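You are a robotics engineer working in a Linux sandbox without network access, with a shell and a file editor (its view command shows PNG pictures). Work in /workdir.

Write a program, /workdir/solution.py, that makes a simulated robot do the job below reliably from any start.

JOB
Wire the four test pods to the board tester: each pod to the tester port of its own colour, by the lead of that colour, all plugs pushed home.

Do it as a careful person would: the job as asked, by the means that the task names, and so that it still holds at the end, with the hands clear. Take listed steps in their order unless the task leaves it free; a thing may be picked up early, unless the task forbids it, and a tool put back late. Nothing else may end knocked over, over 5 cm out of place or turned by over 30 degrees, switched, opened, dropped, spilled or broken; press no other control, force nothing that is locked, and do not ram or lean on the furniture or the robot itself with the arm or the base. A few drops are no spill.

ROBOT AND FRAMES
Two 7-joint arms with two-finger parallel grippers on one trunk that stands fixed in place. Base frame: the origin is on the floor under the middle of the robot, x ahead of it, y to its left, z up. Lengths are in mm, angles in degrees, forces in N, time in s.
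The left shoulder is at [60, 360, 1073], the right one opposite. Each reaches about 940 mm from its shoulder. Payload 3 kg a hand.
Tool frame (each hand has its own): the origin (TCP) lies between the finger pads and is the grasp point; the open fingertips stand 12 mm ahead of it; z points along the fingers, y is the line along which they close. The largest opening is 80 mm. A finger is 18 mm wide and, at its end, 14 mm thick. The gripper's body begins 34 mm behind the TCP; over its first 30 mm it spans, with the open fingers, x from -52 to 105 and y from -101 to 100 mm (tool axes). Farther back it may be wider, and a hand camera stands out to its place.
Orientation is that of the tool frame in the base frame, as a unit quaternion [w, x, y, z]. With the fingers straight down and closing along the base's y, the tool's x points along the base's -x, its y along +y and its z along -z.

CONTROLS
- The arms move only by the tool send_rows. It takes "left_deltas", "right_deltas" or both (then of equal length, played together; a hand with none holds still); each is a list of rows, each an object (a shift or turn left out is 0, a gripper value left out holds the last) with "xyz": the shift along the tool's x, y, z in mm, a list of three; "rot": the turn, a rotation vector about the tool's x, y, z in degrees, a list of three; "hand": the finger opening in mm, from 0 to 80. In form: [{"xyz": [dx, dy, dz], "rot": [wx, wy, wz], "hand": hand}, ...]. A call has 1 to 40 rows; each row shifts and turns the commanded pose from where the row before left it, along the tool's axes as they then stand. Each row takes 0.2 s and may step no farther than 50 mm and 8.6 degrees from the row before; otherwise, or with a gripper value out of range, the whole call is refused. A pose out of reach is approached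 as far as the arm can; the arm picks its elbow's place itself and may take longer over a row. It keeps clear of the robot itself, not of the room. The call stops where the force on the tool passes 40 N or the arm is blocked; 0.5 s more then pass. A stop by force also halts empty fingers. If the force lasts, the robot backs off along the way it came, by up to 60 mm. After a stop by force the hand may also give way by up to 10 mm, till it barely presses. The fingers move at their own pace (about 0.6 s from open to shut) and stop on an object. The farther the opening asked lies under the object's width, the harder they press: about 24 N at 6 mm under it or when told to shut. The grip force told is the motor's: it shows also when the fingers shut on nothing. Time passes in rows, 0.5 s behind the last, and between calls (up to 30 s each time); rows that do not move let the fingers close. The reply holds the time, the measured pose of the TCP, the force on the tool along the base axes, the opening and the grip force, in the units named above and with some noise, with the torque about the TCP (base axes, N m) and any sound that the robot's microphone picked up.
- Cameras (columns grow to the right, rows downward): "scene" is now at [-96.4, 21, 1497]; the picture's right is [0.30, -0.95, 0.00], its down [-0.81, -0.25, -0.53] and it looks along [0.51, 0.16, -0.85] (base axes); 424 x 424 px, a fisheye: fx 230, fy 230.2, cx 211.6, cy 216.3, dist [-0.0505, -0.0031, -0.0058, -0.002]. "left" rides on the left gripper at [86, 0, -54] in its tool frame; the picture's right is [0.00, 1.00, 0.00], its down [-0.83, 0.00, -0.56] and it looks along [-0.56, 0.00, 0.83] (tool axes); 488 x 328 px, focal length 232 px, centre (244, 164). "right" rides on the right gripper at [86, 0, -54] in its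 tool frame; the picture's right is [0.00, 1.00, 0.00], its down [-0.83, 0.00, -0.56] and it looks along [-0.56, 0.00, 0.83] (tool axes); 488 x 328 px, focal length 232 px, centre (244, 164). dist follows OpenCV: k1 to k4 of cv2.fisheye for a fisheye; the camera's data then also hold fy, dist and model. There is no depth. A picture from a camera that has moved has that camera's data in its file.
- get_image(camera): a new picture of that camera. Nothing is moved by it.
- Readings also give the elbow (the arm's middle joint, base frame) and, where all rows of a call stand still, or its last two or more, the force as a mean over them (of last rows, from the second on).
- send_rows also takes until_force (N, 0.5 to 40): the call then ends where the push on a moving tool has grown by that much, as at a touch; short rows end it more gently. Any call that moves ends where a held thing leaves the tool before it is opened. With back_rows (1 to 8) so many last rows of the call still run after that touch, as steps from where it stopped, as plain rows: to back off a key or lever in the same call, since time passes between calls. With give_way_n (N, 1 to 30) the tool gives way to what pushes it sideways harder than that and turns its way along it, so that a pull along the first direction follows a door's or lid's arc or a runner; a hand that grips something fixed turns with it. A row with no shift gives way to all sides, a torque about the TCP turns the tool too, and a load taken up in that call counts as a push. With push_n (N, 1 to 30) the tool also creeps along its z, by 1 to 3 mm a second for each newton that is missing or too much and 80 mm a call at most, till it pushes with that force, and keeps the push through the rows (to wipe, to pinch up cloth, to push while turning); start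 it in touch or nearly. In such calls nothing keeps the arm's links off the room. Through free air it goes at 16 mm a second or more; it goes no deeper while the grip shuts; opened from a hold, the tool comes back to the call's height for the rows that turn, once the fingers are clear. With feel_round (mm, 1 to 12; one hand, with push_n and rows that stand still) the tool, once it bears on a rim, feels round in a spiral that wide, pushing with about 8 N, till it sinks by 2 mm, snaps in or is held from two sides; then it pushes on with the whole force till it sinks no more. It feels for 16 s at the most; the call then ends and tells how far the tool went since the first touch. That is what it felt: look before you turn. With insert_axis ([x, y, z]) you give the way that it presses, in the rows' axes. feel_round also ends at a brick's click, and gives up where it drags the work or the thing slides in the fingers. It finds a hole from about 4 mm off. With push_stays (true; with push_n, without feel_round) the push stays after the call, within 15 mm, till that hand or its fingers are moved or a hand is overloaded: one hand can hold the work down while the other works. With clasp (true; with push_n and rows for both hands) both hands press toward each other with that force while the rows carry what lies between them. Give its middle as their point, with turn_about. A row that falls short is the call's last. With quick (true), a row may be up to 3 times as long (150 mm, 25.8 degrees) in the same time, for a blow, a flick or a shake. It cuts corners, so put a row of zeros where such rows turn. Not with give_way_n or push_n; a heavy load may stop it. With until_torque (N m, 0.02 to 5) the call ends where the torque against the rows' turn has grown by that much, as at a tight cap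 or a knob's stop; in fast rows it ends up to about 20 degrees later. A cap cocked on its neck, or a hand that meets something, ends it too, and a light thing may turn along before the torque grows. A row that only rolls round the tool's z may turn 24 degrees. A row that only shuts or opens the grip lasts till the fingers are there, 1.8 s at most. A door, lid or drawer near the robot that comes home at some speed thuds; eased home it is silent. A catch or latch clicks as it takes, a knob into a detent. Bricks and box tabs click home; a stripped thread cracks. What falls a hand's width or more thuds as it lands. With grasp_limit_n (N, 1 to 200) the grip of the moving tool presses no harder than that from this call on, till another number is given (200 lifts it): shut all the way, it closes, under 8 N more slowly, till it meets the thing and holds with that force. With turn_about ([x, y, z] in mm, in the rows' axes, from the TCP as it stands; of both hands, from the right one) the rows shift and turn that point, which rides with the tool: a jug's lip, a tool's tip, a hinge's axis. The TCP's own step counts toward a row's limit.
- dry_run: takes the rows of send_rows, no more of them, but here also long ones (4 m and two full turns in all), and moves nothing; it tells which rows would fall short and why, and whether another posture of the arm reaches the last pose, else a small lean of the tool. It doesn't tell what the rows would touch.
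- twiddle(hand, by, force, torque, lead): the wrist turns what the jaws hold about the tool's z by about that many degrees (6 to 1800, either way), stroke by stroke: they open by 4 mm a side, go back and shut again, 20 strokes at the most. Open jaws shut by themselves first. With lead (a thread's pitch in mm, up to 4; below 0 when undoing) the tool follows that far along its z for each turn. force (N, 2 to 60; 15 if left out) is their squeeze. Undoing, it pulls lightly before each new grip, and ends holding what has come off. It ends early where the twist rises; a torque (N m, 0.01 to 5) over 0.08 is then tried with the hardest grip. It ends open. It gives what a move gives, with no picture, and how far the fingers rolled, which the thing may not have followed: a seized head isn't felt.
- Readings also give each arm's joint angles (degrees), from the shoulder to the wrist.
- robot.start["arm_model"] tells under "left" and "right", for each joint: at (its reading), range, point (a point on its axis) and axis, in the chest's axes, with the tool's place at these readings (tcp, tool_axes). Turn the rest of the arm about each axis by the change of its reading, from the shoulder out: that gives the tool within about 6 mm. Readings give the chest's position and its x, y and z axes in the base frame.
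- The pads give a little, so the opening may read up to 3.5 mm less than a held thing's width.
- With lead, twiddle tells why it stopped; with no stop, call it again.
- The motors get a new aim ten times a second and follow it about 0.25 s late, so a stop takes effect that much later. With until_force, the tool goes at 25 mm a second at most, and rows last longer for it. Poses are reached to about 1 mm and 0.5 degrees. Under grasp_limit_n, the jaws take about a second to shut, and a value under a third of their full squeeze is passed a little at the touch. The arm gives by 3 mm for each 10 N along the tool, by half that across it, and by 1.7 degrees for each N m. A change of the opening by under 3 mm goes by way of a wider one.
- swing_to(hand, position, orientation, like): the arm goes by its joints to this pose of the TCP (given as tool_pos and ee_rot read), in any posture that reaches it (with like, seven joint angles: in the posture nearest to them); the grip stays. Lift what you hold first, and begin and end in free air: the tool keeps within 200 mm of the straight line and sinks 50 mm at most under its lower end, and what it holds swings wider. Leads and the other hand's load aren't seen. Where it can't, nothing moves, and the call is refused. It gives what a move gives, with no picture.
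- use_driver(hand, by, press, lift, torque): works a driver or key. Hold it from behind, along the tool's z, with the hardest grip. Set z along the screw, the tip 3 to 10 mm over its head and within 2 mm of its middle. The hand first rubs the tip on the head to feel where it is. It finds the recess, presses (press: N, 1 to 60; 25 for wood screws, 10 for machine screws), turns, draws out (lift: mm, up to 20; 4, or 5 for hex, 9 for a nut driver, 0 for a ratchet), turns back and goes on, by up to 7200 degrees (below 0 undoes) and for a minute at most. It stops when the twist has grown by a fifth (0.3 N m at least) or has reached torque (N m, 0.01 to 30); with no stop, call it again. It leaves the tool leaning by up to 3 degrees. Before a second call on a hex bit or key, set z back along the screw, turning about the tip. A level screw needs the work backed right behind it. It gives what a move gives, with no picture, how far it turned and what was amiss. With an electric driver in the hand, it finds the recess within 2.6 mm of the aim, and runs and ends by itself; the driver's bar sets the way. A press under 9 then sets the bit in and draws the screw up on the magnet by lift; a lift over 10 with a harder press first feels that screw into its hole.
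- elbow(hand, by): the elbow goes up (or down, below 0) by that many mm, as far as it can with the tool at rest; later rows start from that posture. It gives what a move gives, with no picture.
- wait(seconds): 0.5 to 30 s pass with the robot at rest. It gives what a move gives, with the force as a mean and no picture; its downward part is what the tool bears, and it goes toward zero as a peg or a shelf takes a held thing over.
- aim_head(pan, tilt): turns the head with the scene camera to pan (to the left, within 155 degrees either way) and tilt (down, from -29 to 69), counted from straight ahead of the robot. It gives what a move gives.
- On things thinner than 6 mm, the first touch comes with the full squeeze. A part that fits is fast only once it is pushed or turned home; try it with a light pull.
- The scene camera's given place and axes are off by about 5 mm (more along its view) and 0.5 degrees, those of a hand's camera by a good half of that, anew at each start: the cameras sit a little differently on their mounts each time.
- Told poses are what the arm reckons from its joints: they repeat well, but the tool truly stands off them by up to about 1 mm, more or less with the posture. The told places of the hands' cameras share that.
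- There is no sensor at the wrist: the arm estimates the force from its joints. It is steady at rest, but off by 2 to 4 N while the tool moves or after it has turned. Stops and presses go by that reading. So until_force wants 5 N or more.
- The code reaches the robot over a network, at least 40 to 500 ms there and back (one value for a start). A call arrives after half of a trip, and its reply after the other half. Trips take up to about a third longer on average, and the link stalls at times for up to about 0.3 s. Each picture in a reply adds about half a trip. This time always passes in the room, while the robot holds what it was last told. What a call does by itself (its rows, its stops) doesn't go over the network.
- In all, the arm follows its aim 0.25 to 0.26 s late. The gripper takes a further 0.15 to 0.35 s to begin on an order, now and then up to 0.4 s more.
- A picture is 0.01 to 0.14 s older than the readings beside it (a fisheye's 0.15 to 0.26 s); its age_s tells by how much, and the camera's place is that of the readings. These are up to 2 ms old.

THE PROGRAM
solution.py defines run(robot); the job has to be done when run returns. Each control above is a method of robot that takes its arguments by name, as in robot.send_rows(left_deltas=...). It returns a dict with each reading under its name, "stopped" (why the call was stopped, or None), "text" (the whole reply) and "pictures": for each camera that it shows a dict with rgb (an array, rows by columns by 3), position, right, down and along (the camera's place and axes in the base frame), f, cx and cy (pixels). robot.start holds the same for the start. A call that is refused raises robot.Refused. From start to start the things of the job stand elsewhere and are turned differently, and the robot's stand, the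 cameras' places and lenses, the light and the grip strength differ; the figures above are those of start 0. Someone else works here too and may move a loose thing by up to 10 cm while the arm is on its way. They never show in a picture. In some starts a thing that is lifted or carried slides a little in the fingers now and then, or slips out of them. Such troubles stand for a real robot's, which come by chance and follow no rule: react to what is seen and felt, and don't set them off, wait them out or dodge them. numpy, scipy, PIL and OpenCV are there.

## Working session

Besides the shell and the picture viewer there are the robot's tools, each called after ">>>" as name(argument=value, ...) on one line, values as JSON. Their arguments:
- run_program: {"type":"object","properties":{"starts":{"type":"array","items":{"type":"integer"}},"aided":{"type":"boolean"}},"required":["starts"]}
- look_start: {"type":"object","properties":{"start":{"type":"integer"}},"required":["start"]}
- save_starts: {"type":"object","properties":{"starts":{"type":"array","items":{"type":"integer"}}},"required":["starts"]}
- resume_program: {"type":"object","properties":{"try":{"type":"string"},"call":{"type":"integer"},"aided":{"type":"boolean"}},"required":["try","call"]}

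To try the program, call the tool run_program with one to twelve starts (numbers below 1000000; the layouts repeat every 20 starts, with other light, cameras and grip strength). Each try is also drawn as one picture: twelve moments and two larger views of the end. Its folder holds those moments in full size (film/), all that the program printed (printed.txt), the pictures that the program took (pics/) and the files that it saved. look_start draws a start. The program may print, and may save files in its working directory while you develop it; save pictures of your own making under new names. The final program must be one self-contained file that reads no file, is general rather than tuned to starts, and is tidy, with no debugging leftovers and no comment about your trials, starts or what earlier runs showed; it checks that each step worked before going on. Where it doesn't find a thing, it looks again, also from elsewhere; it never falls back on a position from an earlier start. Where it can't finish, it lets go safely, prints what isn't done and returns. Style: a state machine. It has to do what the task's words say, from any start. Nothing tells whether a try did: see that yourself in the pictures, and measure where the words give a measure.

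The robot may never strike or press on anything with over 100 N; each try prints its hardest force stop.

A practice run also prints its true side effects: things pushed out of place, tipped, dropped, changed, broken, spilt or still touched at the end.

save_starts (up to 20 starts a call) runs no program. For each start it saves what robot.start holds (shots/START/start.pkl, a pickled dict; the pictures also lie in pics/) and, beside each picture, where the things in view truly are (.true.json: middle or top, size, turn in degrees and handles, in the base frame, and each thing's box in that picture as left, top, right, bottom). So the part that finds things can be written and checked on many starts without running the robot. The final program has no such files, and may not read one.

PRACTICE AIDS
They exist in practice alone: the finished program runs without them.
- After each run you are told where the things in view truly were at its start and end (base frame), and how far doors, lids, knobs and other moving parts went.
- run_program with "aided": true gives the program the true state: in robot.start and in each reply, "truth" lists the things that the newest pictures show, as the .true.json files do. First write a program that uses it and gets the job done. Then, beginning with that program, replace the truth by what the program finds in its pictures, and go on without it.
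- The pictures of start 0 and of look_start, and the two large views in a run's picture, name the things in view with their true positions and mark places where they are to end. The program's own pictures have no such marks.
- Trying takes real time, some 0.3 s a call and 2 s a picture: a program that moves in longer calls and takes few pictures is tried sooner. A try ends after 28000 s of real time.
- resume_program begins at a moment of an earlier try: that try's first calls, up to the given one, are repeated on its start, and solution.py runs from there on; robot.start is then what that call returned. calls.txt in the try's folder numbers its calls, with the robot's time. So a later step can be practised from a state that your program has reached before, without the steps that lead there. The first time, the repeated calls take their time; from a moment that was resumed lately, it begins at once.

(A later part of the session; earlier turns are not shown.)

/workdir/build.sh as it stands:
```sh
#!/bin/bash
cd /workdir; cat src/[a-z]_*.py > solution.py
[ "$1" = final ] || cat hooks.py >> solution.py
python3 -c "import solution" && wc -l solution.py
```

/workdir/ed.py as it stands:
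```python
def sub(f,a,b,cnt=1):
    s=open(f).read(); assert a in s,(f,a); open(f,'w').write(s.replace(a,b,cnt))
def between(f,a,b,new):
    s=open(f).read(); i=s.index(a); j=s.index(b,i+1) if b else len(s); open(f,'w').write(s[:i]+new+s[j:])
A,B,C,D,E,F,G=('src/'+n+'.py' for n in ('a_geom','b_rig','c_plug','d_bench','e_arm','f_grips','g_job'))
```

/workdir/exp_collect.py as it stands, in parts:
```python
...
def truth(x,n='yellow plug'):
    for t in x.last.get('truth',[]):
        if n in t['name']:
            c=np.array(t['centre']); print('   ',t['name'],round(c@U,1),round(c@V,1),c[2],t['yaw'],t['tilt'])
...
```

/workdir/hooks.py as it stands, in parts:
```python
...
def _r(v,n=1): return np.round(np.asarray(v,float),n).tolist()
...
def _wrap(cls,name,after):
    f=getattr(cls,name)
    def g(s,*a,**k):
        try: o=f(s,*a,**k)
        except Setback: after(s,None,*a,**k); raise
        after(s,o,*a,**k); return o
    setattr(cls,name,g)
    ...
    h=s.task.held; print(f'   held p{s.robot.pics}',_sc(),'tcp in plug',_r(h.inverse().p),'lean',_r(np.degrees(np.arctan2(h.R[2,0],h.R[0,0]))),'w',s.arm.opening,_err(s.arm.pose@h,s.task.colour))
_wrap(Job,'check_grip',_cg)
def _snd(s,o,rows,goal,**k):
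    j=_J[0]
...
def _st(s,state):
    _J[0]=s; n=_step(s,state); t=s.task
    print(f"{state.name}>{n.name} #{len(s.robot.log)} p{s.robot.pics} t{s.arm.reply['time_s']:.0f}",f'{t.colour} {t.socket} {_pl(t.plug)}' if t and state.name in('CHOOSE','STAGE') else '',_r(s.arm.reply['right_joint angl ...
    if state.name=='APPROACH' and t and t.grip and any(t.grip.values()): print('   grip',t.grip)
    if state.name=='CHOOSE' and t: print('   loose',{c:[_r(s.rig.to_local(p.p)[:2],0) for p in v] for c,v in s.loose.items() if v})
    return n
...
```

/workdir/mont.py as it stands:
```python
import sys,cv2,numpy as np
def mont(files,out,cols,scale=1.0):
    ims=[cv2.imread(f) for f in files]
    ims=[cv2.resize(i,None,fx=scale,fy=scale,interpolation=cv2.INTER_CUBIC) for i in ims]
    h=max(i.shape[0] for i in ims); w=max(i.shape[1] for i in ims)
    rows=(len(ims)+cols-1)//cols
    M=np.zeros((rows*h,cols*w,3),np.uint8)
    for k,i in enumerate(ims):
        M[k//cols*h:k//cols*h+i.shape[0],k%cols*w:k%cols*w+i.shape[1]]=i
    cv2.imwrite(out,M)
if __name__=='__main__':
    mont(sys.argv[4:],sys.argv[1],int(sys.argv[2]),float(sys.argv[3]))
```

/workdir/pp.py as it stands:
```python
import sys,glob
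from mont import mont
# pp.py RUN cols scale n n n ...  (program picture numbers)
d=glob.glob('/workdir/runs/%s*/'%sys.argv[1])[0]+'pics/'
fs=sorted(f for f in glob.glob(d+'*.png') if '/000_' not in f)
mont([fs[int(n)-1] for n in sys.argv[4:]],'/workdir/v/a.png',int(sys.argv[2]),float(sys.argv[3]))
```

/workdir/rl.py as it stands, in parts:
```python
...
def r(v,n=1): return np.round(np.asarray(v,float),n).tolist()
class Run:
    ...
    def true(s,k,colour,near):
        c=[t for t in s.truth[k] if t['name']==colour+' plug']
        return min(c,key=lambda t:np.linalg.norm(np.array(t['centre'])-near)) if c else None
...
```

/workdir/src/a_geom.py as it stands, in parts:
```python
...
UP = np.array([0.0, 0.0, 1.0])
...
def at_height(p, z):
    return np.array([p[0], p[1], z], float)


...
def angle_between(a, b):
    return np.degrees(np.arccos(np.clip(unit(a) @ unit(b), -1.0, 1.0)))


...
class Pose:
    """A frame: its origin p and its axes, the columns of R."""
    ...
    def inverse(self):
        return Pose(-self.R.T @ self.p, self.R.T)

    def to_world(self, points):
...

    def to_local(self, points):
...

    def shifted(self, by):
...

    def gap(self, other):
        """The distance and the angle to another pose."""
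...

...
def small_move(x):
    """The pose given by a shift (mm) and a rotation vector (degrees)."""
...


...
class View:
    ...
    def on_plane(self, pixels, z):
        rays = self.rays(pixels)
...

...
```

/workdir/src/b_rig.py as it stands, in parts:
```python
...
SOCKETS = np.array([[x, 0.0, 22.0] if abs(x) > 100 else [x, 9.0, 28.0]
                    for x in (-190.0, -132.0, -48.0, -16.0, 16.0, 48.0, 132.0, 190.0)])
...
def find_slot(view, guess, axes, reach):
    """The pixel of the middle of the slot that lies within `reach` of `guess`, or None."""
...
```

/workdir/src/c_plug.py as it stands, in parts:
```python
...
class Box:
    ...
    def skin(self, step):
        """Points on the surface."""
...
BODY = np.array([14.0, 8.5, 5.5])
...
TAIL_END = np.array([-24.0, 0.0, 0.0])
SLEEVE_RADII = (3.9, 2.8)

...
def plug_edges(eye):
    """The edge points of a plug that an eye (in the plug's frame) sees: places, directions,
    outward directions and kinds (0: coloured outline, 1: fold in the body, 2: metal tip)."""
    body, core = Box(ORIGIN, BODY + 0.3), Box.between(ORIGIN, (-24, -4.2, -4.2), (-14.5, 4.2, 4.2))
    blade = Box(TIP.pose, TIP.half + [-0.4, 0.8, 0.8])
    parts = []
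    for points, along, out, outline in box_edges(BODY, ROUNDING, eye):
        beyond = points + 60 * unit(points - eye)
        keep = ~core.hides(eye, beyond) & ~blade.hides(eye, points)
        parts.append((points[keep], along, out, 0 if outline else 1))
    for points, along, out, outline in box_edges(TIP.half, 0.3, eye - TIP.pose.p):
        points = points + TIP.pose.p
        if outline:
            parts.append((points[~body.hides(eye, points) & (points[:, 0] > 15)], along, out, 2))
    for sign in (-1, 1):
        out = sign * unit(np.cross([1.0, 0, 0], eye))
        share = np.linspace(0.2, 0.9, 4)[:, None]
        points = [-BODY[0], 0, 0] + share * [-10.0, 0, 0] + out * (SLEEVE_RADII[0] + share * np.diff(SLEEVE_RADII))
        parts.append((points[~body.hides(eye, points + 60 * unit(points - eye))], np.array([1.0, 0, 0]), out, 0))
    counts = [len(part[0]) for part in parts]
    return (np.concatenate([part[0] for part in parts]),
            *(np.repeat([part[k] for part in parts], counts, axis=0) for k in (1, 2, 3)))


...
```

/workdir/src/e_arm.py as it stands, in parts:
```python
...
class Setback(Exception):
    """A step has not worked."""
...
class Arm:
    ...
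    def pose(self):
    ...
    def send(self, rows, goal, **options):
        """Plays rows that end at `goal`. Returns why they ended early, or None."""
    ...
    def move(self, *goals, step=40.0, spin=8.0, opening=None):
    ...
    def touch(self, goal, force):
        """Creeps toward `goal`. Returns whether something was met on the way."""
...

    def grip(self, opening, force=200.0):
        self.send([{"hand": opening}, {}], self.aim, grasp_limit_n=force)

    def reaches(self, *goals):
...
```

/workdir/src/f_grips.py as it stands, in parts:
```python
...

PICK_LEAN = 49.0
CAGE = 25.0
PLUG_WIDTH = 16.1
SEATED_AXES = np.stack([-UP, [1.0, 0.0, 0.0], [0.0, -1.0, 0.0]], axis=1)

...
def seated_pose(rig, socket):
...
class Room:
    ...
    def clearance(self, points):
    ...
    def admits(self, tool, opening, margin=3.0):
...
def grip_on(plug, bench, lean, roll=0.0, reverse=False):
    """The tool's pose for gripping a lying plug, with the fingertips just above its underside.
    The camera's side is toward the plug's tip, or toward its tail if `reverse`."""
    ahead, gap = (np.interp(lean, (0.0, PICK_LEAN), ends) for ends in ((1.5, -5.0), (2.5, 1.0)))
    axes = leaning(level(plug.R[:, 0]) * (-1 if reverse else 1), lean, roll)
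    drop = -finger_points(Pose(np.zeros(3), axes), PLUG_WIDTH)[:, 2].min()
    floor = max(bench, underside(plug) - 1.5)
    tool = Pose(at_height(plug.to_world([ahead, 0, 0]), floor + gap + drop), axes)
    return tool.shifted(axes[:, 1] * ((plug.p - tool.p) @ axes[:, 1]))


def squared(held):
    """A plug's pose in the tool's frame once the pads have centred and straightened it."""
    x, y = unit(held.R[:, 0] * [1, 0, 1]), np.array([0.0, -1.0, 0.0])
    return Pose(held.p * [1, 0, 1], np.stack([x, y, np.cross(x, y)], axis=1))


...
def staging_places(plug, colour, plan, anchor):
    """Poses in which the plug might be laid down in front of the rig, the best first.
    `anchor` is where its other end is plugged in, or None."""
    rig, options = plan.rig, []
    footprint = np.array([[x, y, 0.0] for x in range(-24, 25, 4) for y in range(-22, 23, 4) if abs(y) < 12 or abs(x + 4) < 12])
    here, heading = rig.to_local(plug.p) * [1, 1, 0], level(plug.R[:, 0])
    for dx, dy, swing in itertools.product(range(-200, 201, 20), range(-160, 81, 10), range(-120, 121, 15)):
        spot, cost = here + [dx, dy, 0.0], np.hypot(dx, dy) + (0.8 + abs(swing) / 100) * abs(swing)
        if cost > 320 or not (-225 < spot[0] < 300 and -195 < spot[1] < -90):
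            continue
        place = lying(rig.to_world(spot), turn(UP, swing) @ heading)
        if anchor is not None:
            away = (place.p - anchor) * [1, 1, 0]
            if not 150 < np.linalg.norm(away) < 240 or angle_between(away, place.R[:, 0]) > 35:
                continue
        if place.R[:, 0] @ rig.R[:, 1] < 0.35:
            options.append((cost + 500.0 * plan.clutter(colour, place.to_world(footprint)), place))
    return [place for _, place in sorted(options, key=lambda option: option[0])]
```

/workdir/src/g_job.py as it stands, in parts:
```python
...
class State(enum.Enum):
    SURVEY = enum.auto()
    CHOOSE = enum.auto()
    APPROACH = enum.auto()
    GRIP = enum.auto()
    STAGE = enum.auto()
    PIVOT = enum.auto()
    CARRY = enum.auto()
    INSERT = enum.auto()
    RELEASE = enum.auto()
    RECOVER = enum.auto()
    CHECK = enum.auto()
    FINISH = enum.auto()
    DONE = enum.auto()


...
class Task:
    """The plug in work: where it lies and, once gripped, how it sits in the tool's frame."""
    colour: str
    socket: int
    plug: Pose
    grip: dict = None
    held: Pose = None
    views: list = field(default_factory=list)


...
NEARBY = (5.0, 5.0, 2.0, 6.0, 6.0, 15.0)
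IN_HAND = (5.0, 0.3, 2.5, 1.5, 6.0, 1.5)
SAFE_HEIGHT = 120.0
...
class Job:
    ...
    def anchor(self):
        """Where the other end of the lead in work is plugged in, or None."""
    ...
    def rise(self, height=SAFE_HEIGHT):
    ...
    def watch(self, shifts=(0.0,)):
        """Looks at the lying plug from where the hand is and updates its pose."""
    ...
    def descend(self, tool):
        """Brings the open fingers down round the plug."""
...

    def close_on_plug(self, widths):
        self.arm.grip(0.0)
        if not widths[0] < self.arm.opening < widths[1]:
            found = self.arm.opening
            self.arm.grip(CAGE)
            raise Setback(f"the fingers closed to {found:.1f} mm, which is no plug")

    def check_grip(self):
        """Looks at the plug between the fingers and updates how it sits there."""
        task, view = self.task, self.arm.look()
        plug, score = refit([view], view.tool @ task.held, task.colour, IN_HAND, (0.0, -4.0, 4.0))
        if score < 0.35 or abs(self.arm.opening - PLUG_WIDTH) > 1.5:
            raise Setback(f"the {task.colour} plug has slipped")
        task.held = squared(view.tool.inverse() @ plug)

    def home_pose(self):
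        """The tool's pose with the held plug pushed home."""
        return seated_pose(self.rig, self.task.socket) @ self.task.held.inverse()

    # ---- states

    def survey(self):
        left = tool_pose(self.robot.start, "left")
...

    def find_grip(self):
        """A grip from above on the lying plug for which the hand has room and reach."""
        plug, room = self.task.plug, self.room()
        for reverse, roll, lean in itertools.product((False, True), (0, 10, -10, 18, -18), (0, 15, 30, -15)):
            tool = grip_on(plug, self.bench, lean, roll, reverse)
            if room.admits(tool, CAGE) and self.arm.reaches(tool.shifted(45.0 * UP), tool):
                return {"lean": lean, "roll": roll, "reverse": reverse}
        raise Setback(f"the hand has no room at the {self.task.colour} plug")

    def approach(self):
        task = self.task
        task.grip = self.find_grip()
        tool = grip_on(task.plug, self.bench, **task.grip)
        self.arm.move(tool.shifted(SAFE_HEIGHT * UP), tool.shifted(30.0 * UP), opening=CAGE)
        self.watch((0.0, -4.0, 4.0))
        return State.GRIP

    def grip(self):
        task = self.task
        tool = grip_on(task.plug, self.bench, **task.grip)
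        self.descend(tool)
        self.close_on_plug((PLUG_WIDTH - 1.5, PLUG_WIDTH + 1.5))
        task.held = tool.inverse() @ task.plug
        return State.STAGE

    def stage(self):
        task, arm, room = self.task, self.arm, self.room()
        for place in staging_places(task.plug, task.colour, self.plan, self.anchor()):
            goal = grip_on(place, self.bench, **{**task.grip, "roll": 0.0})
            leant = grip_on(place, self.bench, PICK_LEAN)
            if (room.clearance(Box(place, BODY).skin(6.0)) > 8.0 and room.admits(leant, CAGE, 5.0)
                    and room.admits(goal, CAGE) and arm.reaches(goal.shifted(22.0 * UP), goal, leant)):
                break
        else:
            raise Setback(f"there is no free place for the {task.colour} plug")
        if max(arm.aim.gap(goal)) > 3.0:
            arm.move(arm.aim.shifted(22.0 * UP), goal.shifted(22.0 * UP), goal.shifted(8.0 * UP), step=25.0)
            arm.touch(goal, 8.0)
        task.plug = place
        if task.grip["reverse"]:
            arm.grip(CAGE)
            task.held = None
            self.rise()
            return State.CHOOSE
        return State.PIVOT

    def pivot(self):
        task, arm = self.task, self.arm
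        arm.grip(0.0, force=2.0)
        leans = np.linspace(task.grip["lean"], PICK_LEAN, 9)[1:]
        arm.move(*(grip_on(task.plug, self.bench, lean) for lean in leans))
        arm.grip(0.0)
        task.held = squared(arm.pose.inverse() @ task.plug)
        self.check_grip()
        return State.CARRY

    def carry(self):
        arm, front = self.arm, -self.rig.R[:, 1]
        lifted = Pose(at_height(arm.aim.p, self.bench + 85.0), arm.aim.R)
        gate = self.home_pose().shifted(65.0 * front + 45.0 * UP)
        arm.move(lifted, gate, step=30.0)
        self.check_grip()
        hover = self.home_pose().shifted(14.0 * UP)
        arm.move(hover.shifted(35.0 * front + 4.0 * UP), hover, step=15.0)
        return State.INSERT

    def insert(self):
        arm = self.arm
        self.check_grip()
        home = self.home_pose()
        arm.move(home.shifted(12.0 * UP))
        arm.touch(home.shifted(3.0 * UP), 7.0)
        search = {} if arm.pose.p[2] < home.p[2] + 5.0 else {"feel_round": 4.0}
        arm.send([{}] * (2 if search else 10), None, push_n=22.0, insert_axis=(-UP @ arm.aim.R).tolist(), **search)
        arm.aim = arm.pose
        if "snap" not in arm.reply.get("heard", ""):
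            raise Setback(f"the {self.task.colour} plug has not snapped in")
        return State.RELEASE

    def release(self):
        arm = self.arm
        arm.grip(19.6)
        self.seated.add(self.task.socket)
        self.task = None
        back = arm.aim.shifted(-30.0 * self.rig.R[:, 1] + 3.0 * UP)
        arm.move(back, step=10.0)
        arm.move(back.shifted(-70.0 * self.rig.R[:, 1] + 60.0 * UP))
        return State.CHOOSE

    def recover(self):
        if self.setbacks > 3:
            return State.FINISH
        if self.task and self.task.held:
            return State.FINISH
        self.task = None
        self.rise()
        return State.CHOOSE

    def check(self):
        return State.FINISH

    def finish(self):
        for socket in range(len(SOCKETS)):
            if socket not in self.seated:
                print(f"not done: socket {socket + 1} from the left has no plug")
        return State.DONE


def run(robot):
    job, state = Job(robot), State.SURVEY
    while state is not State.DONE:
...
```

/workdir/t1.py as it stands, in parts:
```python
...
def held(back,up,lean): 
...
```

View /workdir/v/a.png

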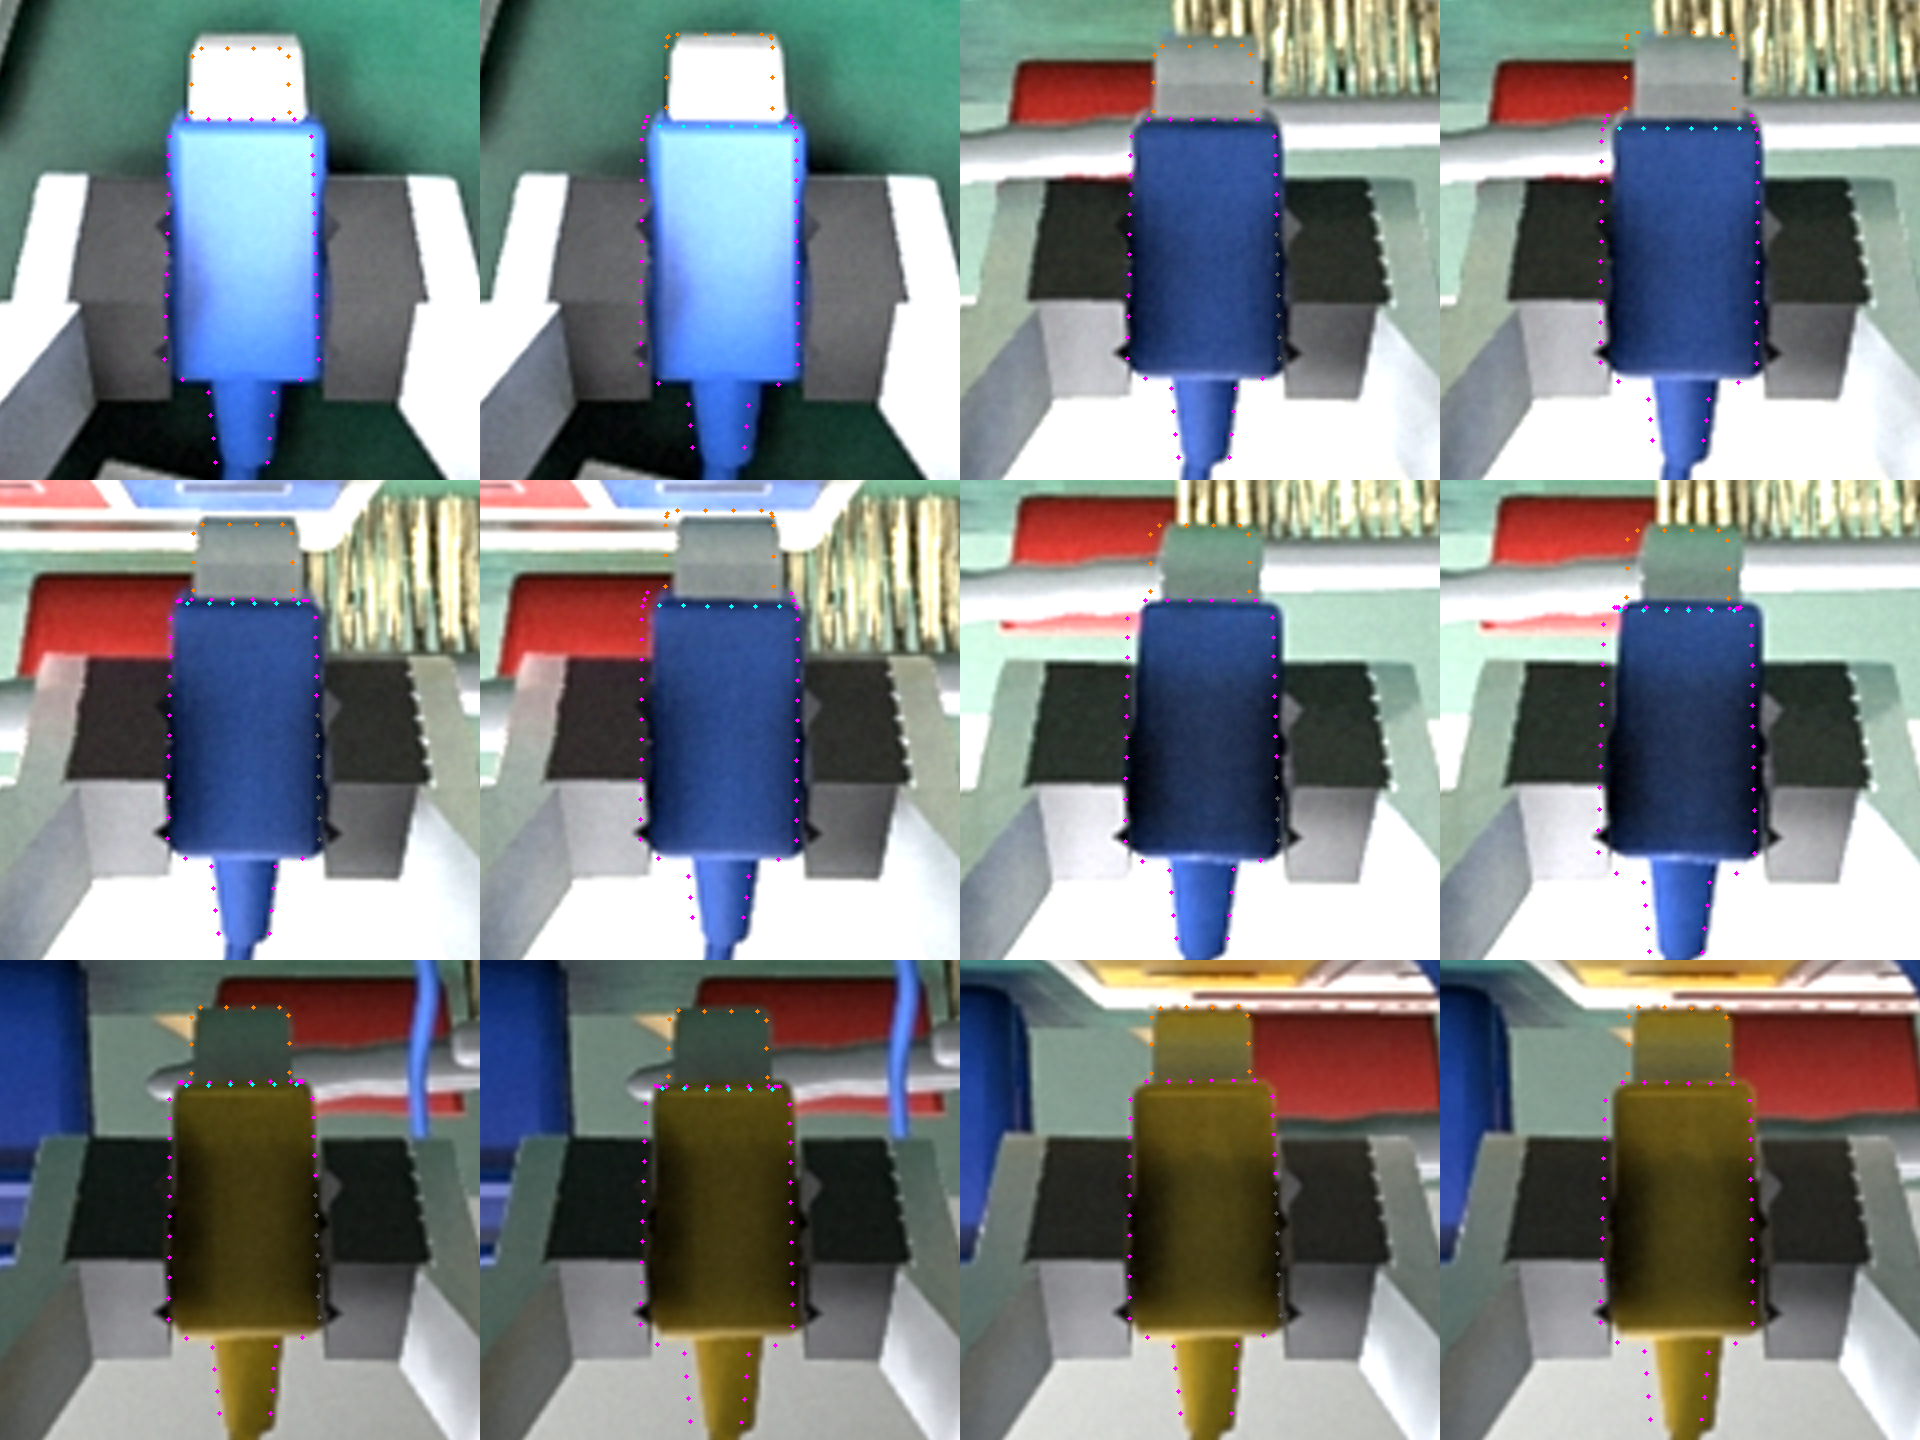

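```bash
cd /workdir
python3 - <<'E'
from ed import *
sub(C,'SLEEVE_RADII = (3.9, 2.8)','SLEEVE_RADII = (3.6, 2.5)')
sub(C,'& (points[:, 0] > 15)]','& (points[:, 0] > 15) & ((points[:, 0] < 20.5) | (along[0] == 0))]')
sub(E,'''    def grip(self, opening, force=200.0):
        self.send([{"hand": opening}, {}], self.aim, grasp_limit_n=force)''','''    def grip(self, opening):
        self.send([{"hand": opening}, {}], self.aim)''')
sub(F,'((1.5, -5.0), (2.5, 1.0))','((-1.0, -5.0), (2.5, 1.5))')
sub(F,'CAGE = 25.0\n','CAGE = 25.0\nSNUG = 19.6\n')
sub(F,'return Pose(held.p * [1, 0, 1], np.stack','return Pose(held.p, np.stack')
sub(F,'once the pads have centred and straightened it','once the pads have straightened it')
sub(F,"angle_between(away, place.R[:, 0]) > 35","angle_between(away, place.R[:, 0]) > 15")
sub(F,"150 < np.linalg.norm(away) < 240","160 < np.linalg.norm(away) < 215")
sub(G,'PIVOT = enum','TILT = enum'); sub(G,'return State.PIVOT','return State.TILT')
sub(G,'IN_HAND = (5.0, 0.3, 2.5, 1.5, 6.0, 1.5)','IN_HAND = (5.0, 2.0, 1.0, 1.5, 2.0, 3.0)')
between(G,'    def pivot','    def carry','''    def tilt(self):
        task, arm = self.task, self.arm
        arm.grip(SNUG)
        task.held, task.views = None, []
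        self.watch((0.0, -5.0, 5.0))
        line = Pose(task.plug.p, task.place.R)
        leans = np.linspace(task.grip["lean"], PICK_LEAN, 5)[1:]
        ahead = task.place @ small_move([task.place.to_local(task.plug.p)[0], 0, 0, 0, 0, 0])
        arm.move(*(grip_on(ahead, self.bench, lean).shifted(0.7 * UP) for lean in leans))
        self.watch((0.0, -5.0, 5.0))
        ahead = task.place @ small_move([task.place.to_local(task.plug.p)[0], 0, 0, 0, 0, 0])
        arm.move(grip_on(ahead, self.bench, PICK_LEAN))
        self.close_on_plug((PLUG_WIDTH - 1.5, PLUG_WIDTH + 1.5))
        task.held = squared(arm.pose.inverse() @ task.plug)
        self.check_grip()
        return State.CARRY

''')
sub(G,'        task.plug = place\n','        task.plug = task.place = place\n')
sub(G,'    grip: dict = None\n','    grip: dict = None\n    place: Pose = None\n')
sub(G,'arm.grip(19.6)','arm.grip(SNUG)')
sub(G,'''        self.check_grip()
        hover =''','''        self.sight(self.check_grip())
        hover =''')
sub(G,'''        task.held = squared(view.tool.inverse() @ plug)
''','''        task.held = squared(view.tool.inverse() @ plug)
        return view

    def sight(self, view):
        """Notes how far along the row the socket shows beside its reckoned place."""
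        place = self.rig.to_world(SOCKETS[self.task.socket])
        slot = find_slot(view, place, self.rig.R, 4.0)
        self.task.aside = 0.0 if slot is None else (view.on_plane(slot, place[2]) - place) @ self.rig.R[:, 0]
''')
sub(G,'return seated_pose(self.rig, self.task.socket) @ self.task.held.inverse()','''seat = seated_pose(self.rig, self.task.socket).shifted(self.task.aside * self.rig.R[:, 0])
        return seat @ self.task.held.inverse()''')
sub(G,'    held: Pose = None\n','    held: Pose = None\n    aside: float = 0.0\n')
sub(G,'home.p[2] + 5.0','home.p[2] + 6.5')
sub(G,'gate = self.home_pose().shifted(65.0 * front + 45.0 * UP)','gate = self.home_pose().shifted(50.0 * front + 60.0 * UP)')
sub('hooks.py',"('PIVOT','INSERT')","('TILT','INSERT')")
sub('hooks.py',"_wrap(Job,'check_grip',_cg)","_wrap(Job,'check_grip',_cg)\n_wrap(Job,'sight',lambda s,o,v:print('   aside',_r(s.task.aside,2)))")
E
./build.sh
```

```text
1156 solution.py
```

>>> run_program(starts=[17], aided=true)

```text
start 17: the program ran to its end; ended at 116 s after 73 calls; force stops 0; side effects: test lead blue b is still touched; test lead red is still touched; test lead blue is still touched; picture: runs/014_start17/film.png
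truly, at the start (base frame, mm): white lead middle [434.0, 25.0, 763.0]; white plug middle [314.0, 146.0, 765.0], turned -135.0 degrees; white plug middle [554.0, -96.0, 765.0], turned -135.0 degrees; red lead middle [515.0, 14.0, 763.0]; red plug middle [640.0, -101.0, 765.0], turned -133.0 degrees; yellow lead middle [531.0, 60.0, 763.0]; yellow plug middle [652.0, -60.0, 765.0], turned -135.0 degrees; blue lead middle [538.0, 109.0, 763.0]; blue plug middle [658.0, -13.0, 765.0], turned -135.0 degrees; hand brush middle [686.0, 304.0, 799.0], turned 143.0 degrees; scorched mouse shell middle [905.0, -14.0, 774.0], turned 107.0 degrees
truly, at the end (base frame, mm): white lead middle [434.0, 25.0, 763.0]; white plug middle [314.0, 146.0, 765.0], turned -135.0 degrees; white plug middle [554.0, -96.0, 765.0], turned -135.0 degrees; red lead middle [514.0, 10.0, 763.0]; red plug middle [642.0, -103.0, 765.0], turned -129.0 degrees; yellow lead middle [531.0, 60.0, 763.0]; yellow plug middle [652.0, -60.0, 765.0], turned -135.0 degrees; blue lead middle [582.0, 83.0, 815.0]; blue plug middle [563.0, -60.0, 767.0], turned -166.0 degrees; scorched mouse shell middle [905.0, -14.0, 774.0], turned 107.0 degrees; hand brush middle [686.0, 304.0, 799.0], turned 143.0 degrees
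[-0.5, 1.1, -0.2] F [0.0, -2.0, 2.0] w 16.4  
STAGE>TILT #34 p13 t57 blue 2 [-188.4, -137.4, 5.5] [-76.0, 0.0, 0.0] 
   watch p14 [0.55, 0.59] [-191.8, -136.3, 5.5] [-76.0, 3.0, -0.0] err[1.2, -1.3, 0.7] tilt 90
   watch p15 [0.44, 0.48] [-190.9, -136.0, 5.3] [-75.0, 5.0, 1.0] err[0.2, -1.3, 0.6] tilt 90
   held p16 [0.5] tcp in plug [-3.0, 0.7, 11.1] lean 42.9 w 16.4 err[-0.4, -1.2, -0.5] tilt 90
TILT>CARRY #41 p16 t64  [11.0, 56.0, 42.0, 106.0, 19.0, 44.0, 59.0]
   held p17 [0.66] tcp in plug [-3.0, 0.9, 11.6] lean 42.8 w 16.4 err[-1.1, -0.9, -0.9] tilt 6
   aside 0.21
CARRY>INSERT #44 p17 t73  
   held p18 [0.68] tcp in plug [-3.2, 0.8, 12.2] lean 43.1 w 16.4 err[-0.1, -1.6, -1.6] tilt 6
   #47 ['until_force'] at [-48.0, -2.2, 53.9] off [-1.0, 1.0, 5.7] F [0.0, -0.0, 2.0] w 16.4  stopped in row 3 TOUCH
   #48 ['push_n', 'insert_axis', 'feel_round'] at [-47.1, -4.9, 45.0] off  F [1.0, -0.0, 3.0] w 16.4 snap stopped in row 2 (right hand): it sank and bears again, or is held from two sides; the com
INSERT>RELEASE #48 p18 t81  [4.0, 59.0, 44.0, 98.0, -139.0, 21.0, 104.0]
RELEASE>CHOOSE #51 p18 t86  
CHOOSE>APPROACH #57 p21 t92 blue 6 [135.2, -48.2, 5.5] [72.0, -5.0, 1.0] 
   loose {'red': [[-141.0, -139.0], [200.0, -124.0]], 'yellow': [[-163.0, -88.0], [179.0, -88.0]], 'white': [[-207.0, -181.0], [135.0, -182.0]]}
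   watch p22 [0.7, 0.72] [135.6, -48.9, 7.3] [72.0, 1.0, 0.0] err[-1.1, 0.7, 0.7] tilt 86
APPROACH>GRIP #60 p22 t100  
   #62 ['until_force'] at [134.8, -48.0, 14.5] off [0.1, 0.6, -0.6] F [1.0, 1.0, -0.0] w 25.4  
GRIP>STAGE #63 p22 t104  
   #66 ['until_force'] at [94.0, -138.3, 15.6] off [-0.8, 0.1, 0.8] F [-1.0, -2.0, 5.0] w 16.4  
STAGE>TILT #66 p22 t108 blue 6 [95.6, -138.9, 5.5] [57.0, 0.0, 0.0] 
   watch p23 [0.54, 0.53] [99.4, -143.0, 7.6] [49.0, -5.0, 2.0] err[-2.5, 0.3, -0.2] tilt 82
   watch p24 [0.41, 0.33] [106.2, -146.2, 12.6] [49.0, -5.0, 5.0] err[-1.7, -0.1, 1.9] tilt 93
   held p25 [0.23] tcp in plug [-5.4, 1.1, 2.6] lean 54.0 w 16.4 err[-12.6, -1.9, 5.0] tilt 83
tilt: the blue plug has slipped
TILT>RECOVER #73 p25 t116  [8.0, 63.0, 47.0, 90.0, -75.0, 98.0, -21.0]
RECOVER>FINISH #73 p25 t116  
not done: socket 1 from the left has no plug
not done: socket 2 from the left has no plug
not done: socket 4 from the left has no plug
not done: socket 5 from the left has no plug
not done: socket 6 from the left has no plug
not done: socket 7 from the left has no plug
not done: socket 8 from the left has no plug
FINISH>DONE #73 p25 t116
```

```bash
cd /workdir && python3 pp.py 014 3 1.2 15 17 22 23 24 25; python3 - <<'E'
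from rl import *
R=Run('014')
for k in (22,23,24,25):
    t=R.true(k,'blue',R.v[k].tool.p); print(k,r(R.rig.to_local(t['centre'])),t['yaw'],t['tilt'],t['foot_top_z'],r(R.rig.to_local(R.v[k].tool.p)),[ (q['corners'],q['top_z']) for q in R.truth[k] if q['name']=='blue lead'])
for i in range(66,73): print(i+1,R.log[i][0],R.log[i][2].get('right_contact_force'))
E
```

```text
22 [136.0, -49.8, 6.7] -153.0 86 [759.0, 774.0] [133.6, -45.9, 44.1] [([[639.0, 17.0, 768.0], [639.0, 17.0, 768.0], [617.0, 170.0, 875.0], [558.0, 166.0, 824.0]], 876.0)]
23 [100.7, -144.5, 7.7] -176.0 82 [759.0, 777.0] [93.7, -137.3, 16.5] [([[555.0, -22.0, 771.0], [555.0, -22.0, 771.0], [606.0, 146.0, 863.0], [558.0, 167.0, 824.0]], 866.0)]
24 [107.1, -146.7, 10.7] -177.0 93 [764.0, 778.0] [95.9, -137.0, 16.1] [([[558.0, -29.0, 770.0], [558.0, -29.0, 770.0], [604.0, 145.0, 857.0], [558.0, 167.0, 824.0]], 862.0)]
25 [117.0, -150.9, 6.7] -166.0 83 [759.0, 776.0] [102.0, -140.9, 15.5] [([[558.0, -40.0, 770.0], [558.0, -40.0, 770.0], [596.0, 147.0, 861.0], [558.0, 167.0, 824.0]], 862.0)]
67 send_rows [-0.3, 0.3, 0.5]
68 get_image None
69 send_rows [-0.4, -0.3, -1.1]
70 get_image None
71 send_rows [-1.1, 0.2, 0.7]
72 send_rows [-1.3, -0.6, -0.9]
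73 get_image None
```

View /workdir/v/a.png

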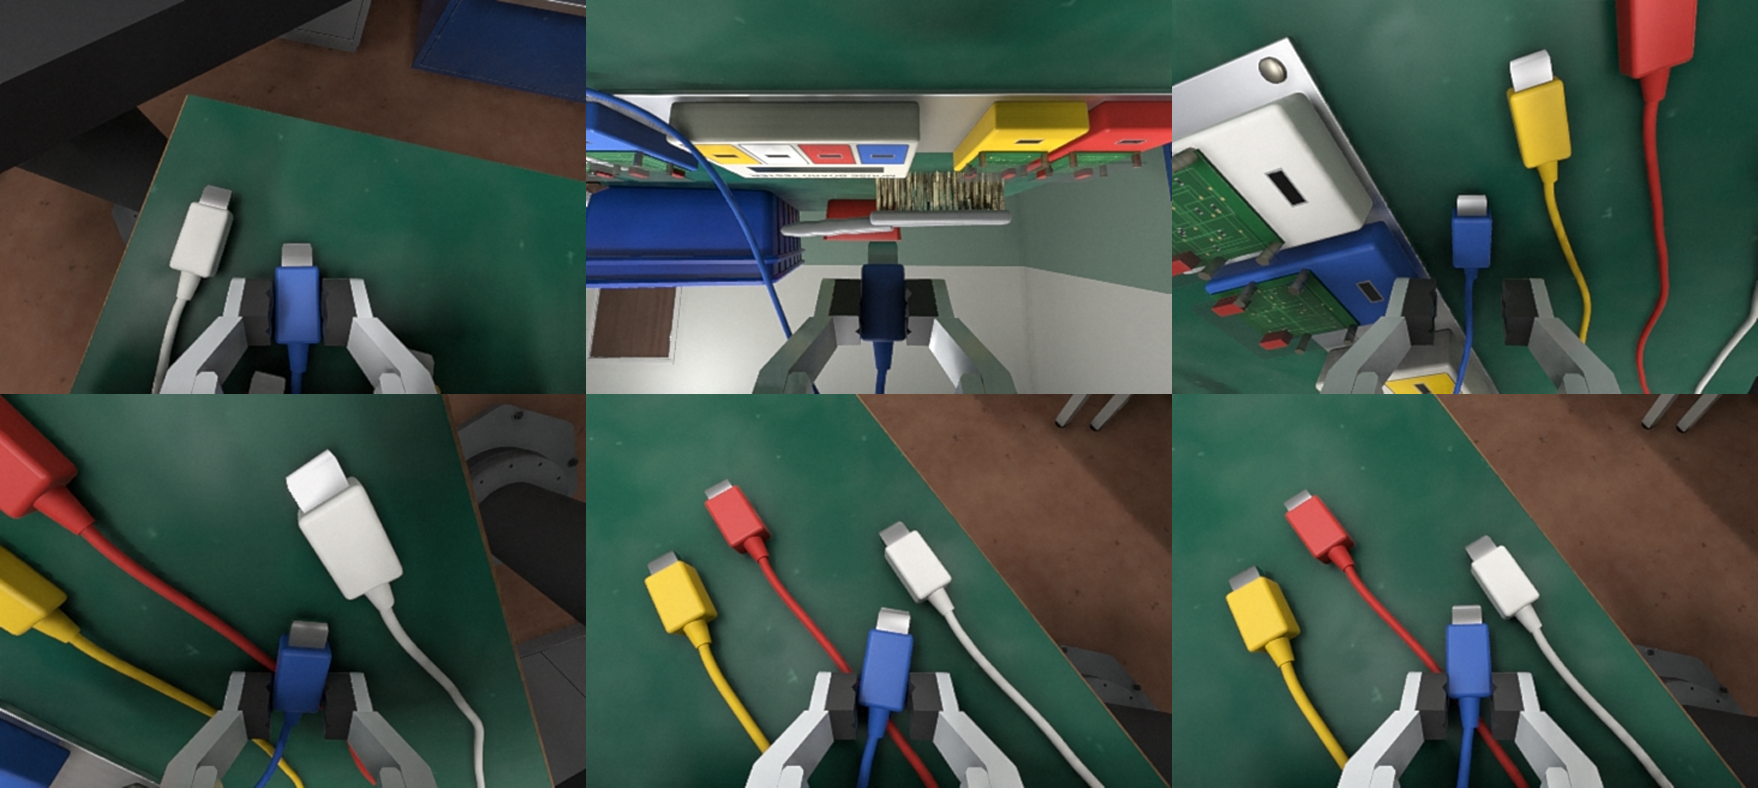

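```bash
cd /workdir && python3 - <<'E'
from ed import *
sub(E,'''    def grip(self, opening):
        self.send([{"hand": opening}, {}], self.aim)''','''    def grip(self, opening, force=200.0):
        self.send([{"hand": opening}, {}], self.aim, grasp_limit_n=force)''')
sub(F,"160 < np.linalg.norm(away) < 215","215 < np.linalg.norm(away) < 245")
sub(F,'PICK_LEAN = 49.0\n','PICK_LEAN = 50.0\nHALF_LEAN = 30.0\n')
sub(F,'((-1.0, -5.0), (2.5, 1.5))','((-1.0, -5.0), (2.5, 1.2))')
between(G,'    def find_grip','    def carry','''    def find_grip(self):
        """A grip from above on the lying plug for which the hand has room and reach."""
        plug, room = self.task.plug, self.room()
        grips = [{"lean": PICK_LEAN, "roll": 0, "reverse": False}] if self.anchor() is None else []
        grips += [{"lean": lean, "roll": roll, "reverse": reverse} for reverse, roll, lean
                  in itertools.product((False, True), (0, 10, -10, 18, -18), (15, 0, 30, -15))]
        for grip in grips:
            tool = grip_on(plug, self.bench, **grip)
            if room.admits(tool, CAGE) and self.arm.reaches(tool.shifted(45.0 * UP), tool):
                return grip
        raise Setback(f"the hand has no room at the {self.task.colour} plug")

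    def find_place(self, grip):
        """A place where the plug can be laid with this grip and be taken with the leaning one."""
        task, room = self.task, self.room()
        for place in staging_places(task.plug, task.colour, self.plan, self.anchor()):
            goal, leant = grip_on(place, self.bench, **grip), grip_on(place, self.bench, PICK_LEAN)
            if (room.clearance(Box(place, BODY).skin(6.0)) > 8.0 and room.admits(leant, CAGE, 5.0)
                    and room.admits(goal, CAGE) and self.arm.reaches(goal.shifted(22.0 * UP), goal, leant)):
                return place
        raise Setback(f"there is no free place for the {task.colour} plug")

    def approach(self):
        task = self.task
        task.grip = self.find_grip()
        tool = grip_on(task.plug, self.bench, **task.grip)
        self.arm.move(tool.shifted(SAFE_HEIGHT * UP), tool.shifted(25.0 * UP), opening=CAGE)
        self.watch((0.0, -4.0, 4.0))
        return State.GRIP

    def grip(self):
        task = self.task
        self.descend(grip_on(task.plug, self.bench, **task.grip))
        self.close_on_plug()
        if task.grip["lean"] < PICK_LEAN:
            return State.STAGE
        self.check_grip()
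        return State.CARRY

    def stage(self):
        task, arm = self.task, self.arm
        task.grip["roll"] = 0
        task.plug = self.find_place(task.grip)
        goal = grip_on(task.plug, self.bench, **task.grip)
        if max(arm.aim.gap(goal)) > 3.0:
            arm.move(arm.aim.shifted(22.0 * UP), goal.shifted(22.0 * UP), goal.shifted(8.0 * UP), step=25.0)
            arm.touch(goal, 8.0)
        arm.grip(SNUG)
        task.held, task.views = None, []
        if task.grip["reverse"]:
            self.rise()
            return State.CHOOSE
        return State.TILT

    def tilt(self):
        task, arm, place = self.task, self.arm, self.task.plug
        arm.move(grip_on(place, self.bench, HALF_LEAN).shifted(2.0 * UP))
        self.watch((0.0, -5.0, 5.0))
        place = place @ small_move([place.to_local(task.plug.p)[0], 0, 0, 0, 0, 0])
        arm.move(grip_on(place, self.bench, HALF_LEAN).shifted(2.0 * UP))
        arm.grip(0.0, force=2.0)
        arm.move(*(grip_on(place, self.bench, HALF_LEAN + (PICK_LEAN - HALF_LEAN) * share).shifted(2.0 * (1 - share) * UP)
                   for share in (0.25, 0.5, 0.75, 1.0)))
        task.plug = place
        self.close_on_plug()
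        self.check_grip()
        return State.CARRY

''')
between(G,'    def close_on_plug','    def check_grip','''    def close_on_plug(self):
        self.arm.grip(0.0)
        if abs(self.arm.opening - PLUG_WIDTH) > 1.5:
            found = self.arm.opening
            self.arm.grip(CAGE)
            raise Setback(f"the fingers closed to {found:.1f} mm, which is no plug")
        self.task.held = squared(self.arm.pose.inverse() @ self.task.plug)

''')
sub(G,'    place: Pose = None\n','')
between(G,'    def recover','    def check(','''    def recover(self):
        task, arm = self.task, self.arm
        self.task = None
        if self.setbacks > 5:
            return State.FINISH
        if task and task.held and abs(arm.opening - PLUG_WIDTH) < 1.5:
            self.task = task
            local = self.rig.to_local(arm.aim.p)
            if local[1] > -40:
                arm.move(arm.aim.shifted(15.0 * UP), arm.aim.shifted(30.0 * UP - 60.0 * self.rig.R[:, 1]), step=15.0)
            if local[2] > 30:
                grip = {"lean": PICK_LEAN}
                goal = grip_on(self.find_place(grip), self.bench, **grip)
                arm.move(Pose(at_height(goal.p, self.bench + 85.0), goal.R), goal.shifted(14.0 * UP), step=30.0)
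                arm.touch(goal.shifted(2.0 * UP), 8.0)
            self.task = None
        arm.grip(CAGE)
        self.rise()
        return State.CHOOSE

''')
E
./build.sh; cat > sm.sh <<'E'
#!/bin/bash
# sm.sh RUN pattern : filtered printed output
for d in /workdir/runs/$1*/; do echo "== $(basename $d)"; grep -E "${2:-^[a-z]|held|CHOOSE>|insert_axis|FINISH}" $d/printed.txt | grep -v "^not done" | cut -c1-${3:-150} | sed 's/stopped in row . (right hand)//; s/.push_n., .insert_axis.//; s/tcp in plug//'; done
E
chmod +x sm.sh
```

```text
1173 solution.py
```

>>> run_program(starts=[17], aided=true)

```text
start 17: the program ran to its end; ended at 485 s after 320 calls; force stops 0; side effects: test lead white a is still touched; picture: runs/015_start17/film.png
truly, at the start (base frame, mm): white lead middle [434.0, 25.0, 763.0]; white plug middle [314.0, 146.0, 765.0], turned -135.0 degrees; white plug middle [554.0, -96.0, 765.0], turned -135.0 degrees; red lead middle [515.0, 14.0, 763.0]; red plug middle [640.0, -101.0, 765.0], turned -133.0 degrees; yellow lead middle [531.0, 60.0, 763.0]; yellow plug middle [652.0, -60.0, 765.0], turned -135.0 degrees; blue lead middle [538.0, 109.0, 763.0]; blue plug middle [658.0, -13.0, 765.0], turned -135.0 degrees; hand brush middle [686.0, 304.0, 799.0], turned 143.0 degrees; scorched mouse shell middle [905.0, -14.0, 774.0], turned 107.0 degrees
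truly, at the end (base frame, mm): white lead middle [434.0, 21.0, 763.0]; white plug middle [314.0, 142.0, 766.0], turned -137.0 degrees; white plug middle [556.0, -98.0, 765.0], turned -134.0 degrees; red lead middle [531.0, 224.0, 875.0]; red plug middle [583.0, 146.0, 803.0], turned 136.0 degrees; yellow lead middle [571.0, 187.0, 870.0]; yellow plug middle [628.0, 101.0, 803.0], turned 136.0 degrees; blue lead middle [642.0, 122.0, 871.0]; blue plug middle [681.0, 35.0, 797.0], turned 136.0 degrees; hand brush middle [686.0, 304.0, 799.0], turned 143.0 degrees
.9, 54.2] off [-0.3, 1.7, 2.7] F [0.0, 0.0, 5.0] w 16.4  
   #271 ['push_n', 'insert_axis'] at [-15.1, -2.2, 48.3] off  F [1.0, -4.0, 22.0] w 16.4 snap 
INSERT>RELEASE #271 p73 t415  [12.0, 53.0, 30.0, 97.0, -94.0, 11.0, 69.0]
RELEASE>CHOOSE #274 p73 t420  
CHOOSE>APPROACH #280 p76 t427 red 0 [-129.3, -142.5, 5.1] [-8.0, -1.0, -1.0] 
   loose {'white': [[-203.0, -181.0], [138.0, -182.0]]}
   watch p77 [0.8, 0.8] [-128.9, -143.1, 6.5] [-7.0, 5.0, 0.0] err[0.2, -1.1, 1.5] tilt 90
APPROACH>GRIP #283 p77 t431  
   grip {'lean': 15, 'roll': 0, 'reverse': False}
   #285 ['until_force'] at [-128.1, -141.7, 14.1] off [0.6, -0.8, -2.2] F [-0.0, 0.0, 1.0] w 25.4  stopped in row 4 TOUCH
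GRIP>STAGE #286 p77 t436  
   #289 ['until_force'] at [-167.9, -151.9, 16.5] off [-0.4, -0.6, 0.2] F [0.0, 0.0, 1.0] w 16.4  
STAGE>TILT #290 p77 t441 red 0 [-168.9, -153.1, 5.5] [-37.0, 0.0, 0.0] 
   watch p78 [0.61, 0.6] [-171.0, -154.0, 4.7] [-29.0, -0.0, 0.0] err[-0.4, -1.7, -0.2] tilt 90
   held p79 [0.66] tcp in plug [-9.7, 0.9, 11.6] lean 50.4 w 16.4 err[0.1, -1.0, 0.7] tilt 90
TILT>CARRY #297 p79 t449  [14.0, 69.0, 48.0, 82.0, -11.0, 82.0, 51.0]
   held p80 [0.76] tcp in plug [-9.6, 1.0, 12.2] lean 50.6 w 16.4 err[0.3, -1.8, -0.2] tilt 1
   aside 0.42
CARRY>INSERT #300 p80 t456  
   held p81 [0.79] tcp in plug [-9.7, 1.0, 12.7] lean 51.1 w 16.4 err[0.2, -1.1, -0.9] tilt 1
   #303 ['until_force'] at [-189.4, -13.0, 52.2] off [-0.7, -0.3, 3.5] F [1.0, 0.0, 0.0] w 16.4  stopped in row 3 TOUCH
   #304 ['push_n', 'insert_axis', 'feel_round'] at [-189.2, -14.0, 45.4] off  F [2.0, 1.0, 2.0] w 16.4 snap stopped in row 2 (right hand): it sank and bears again, or is held from two sides; the com
INSERT>RELEASE #304 p81 t463  [34.0, 50.0, 23.0, 95.0, -107.0, 17.0, 100.0]
RELEASE>CHOOSE #307 p81 t468  
CHOOSE>APPROACH #313 p84 t474 white 4 [-204.1, -184.4, 5.6] [-90.0, 1.0, 4.0] 
   loose {'white': [[138.0, -182.0]]}
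   watch p85 [0.75, 0.75] [-203.9, -184.6, 4.8] [-92.0, -2.0, 6.0] err[0.7, -0.5, 0.0] tilt 90
APPROACH>GRIP #316 p85 t480  
   grip {'lean': 50.0, 'roll': 0, 'reverse': False}
   #318 ['until_force'] at [-199.0, -184.5, 15.3] off [-0.2, 0.2, -0.7] F [1.0, 0.0, -0.0] w 25.4  
   held p86 [0.34] tcp in plug [-5.2, -0.2, 10.4] lean 51.9 w 16.4 err[1.4, 0.3, -1.0] tilt 91
grip: the white plug has slipped
GRIP>RECOVER #320 p86 t485  
RECOVER>FINISH #320 p86 t485  
not done: socket 5 from the left has no plug
not done: socket 8 from the left has no plug
FINISH>DONE #320 p86 t485
```

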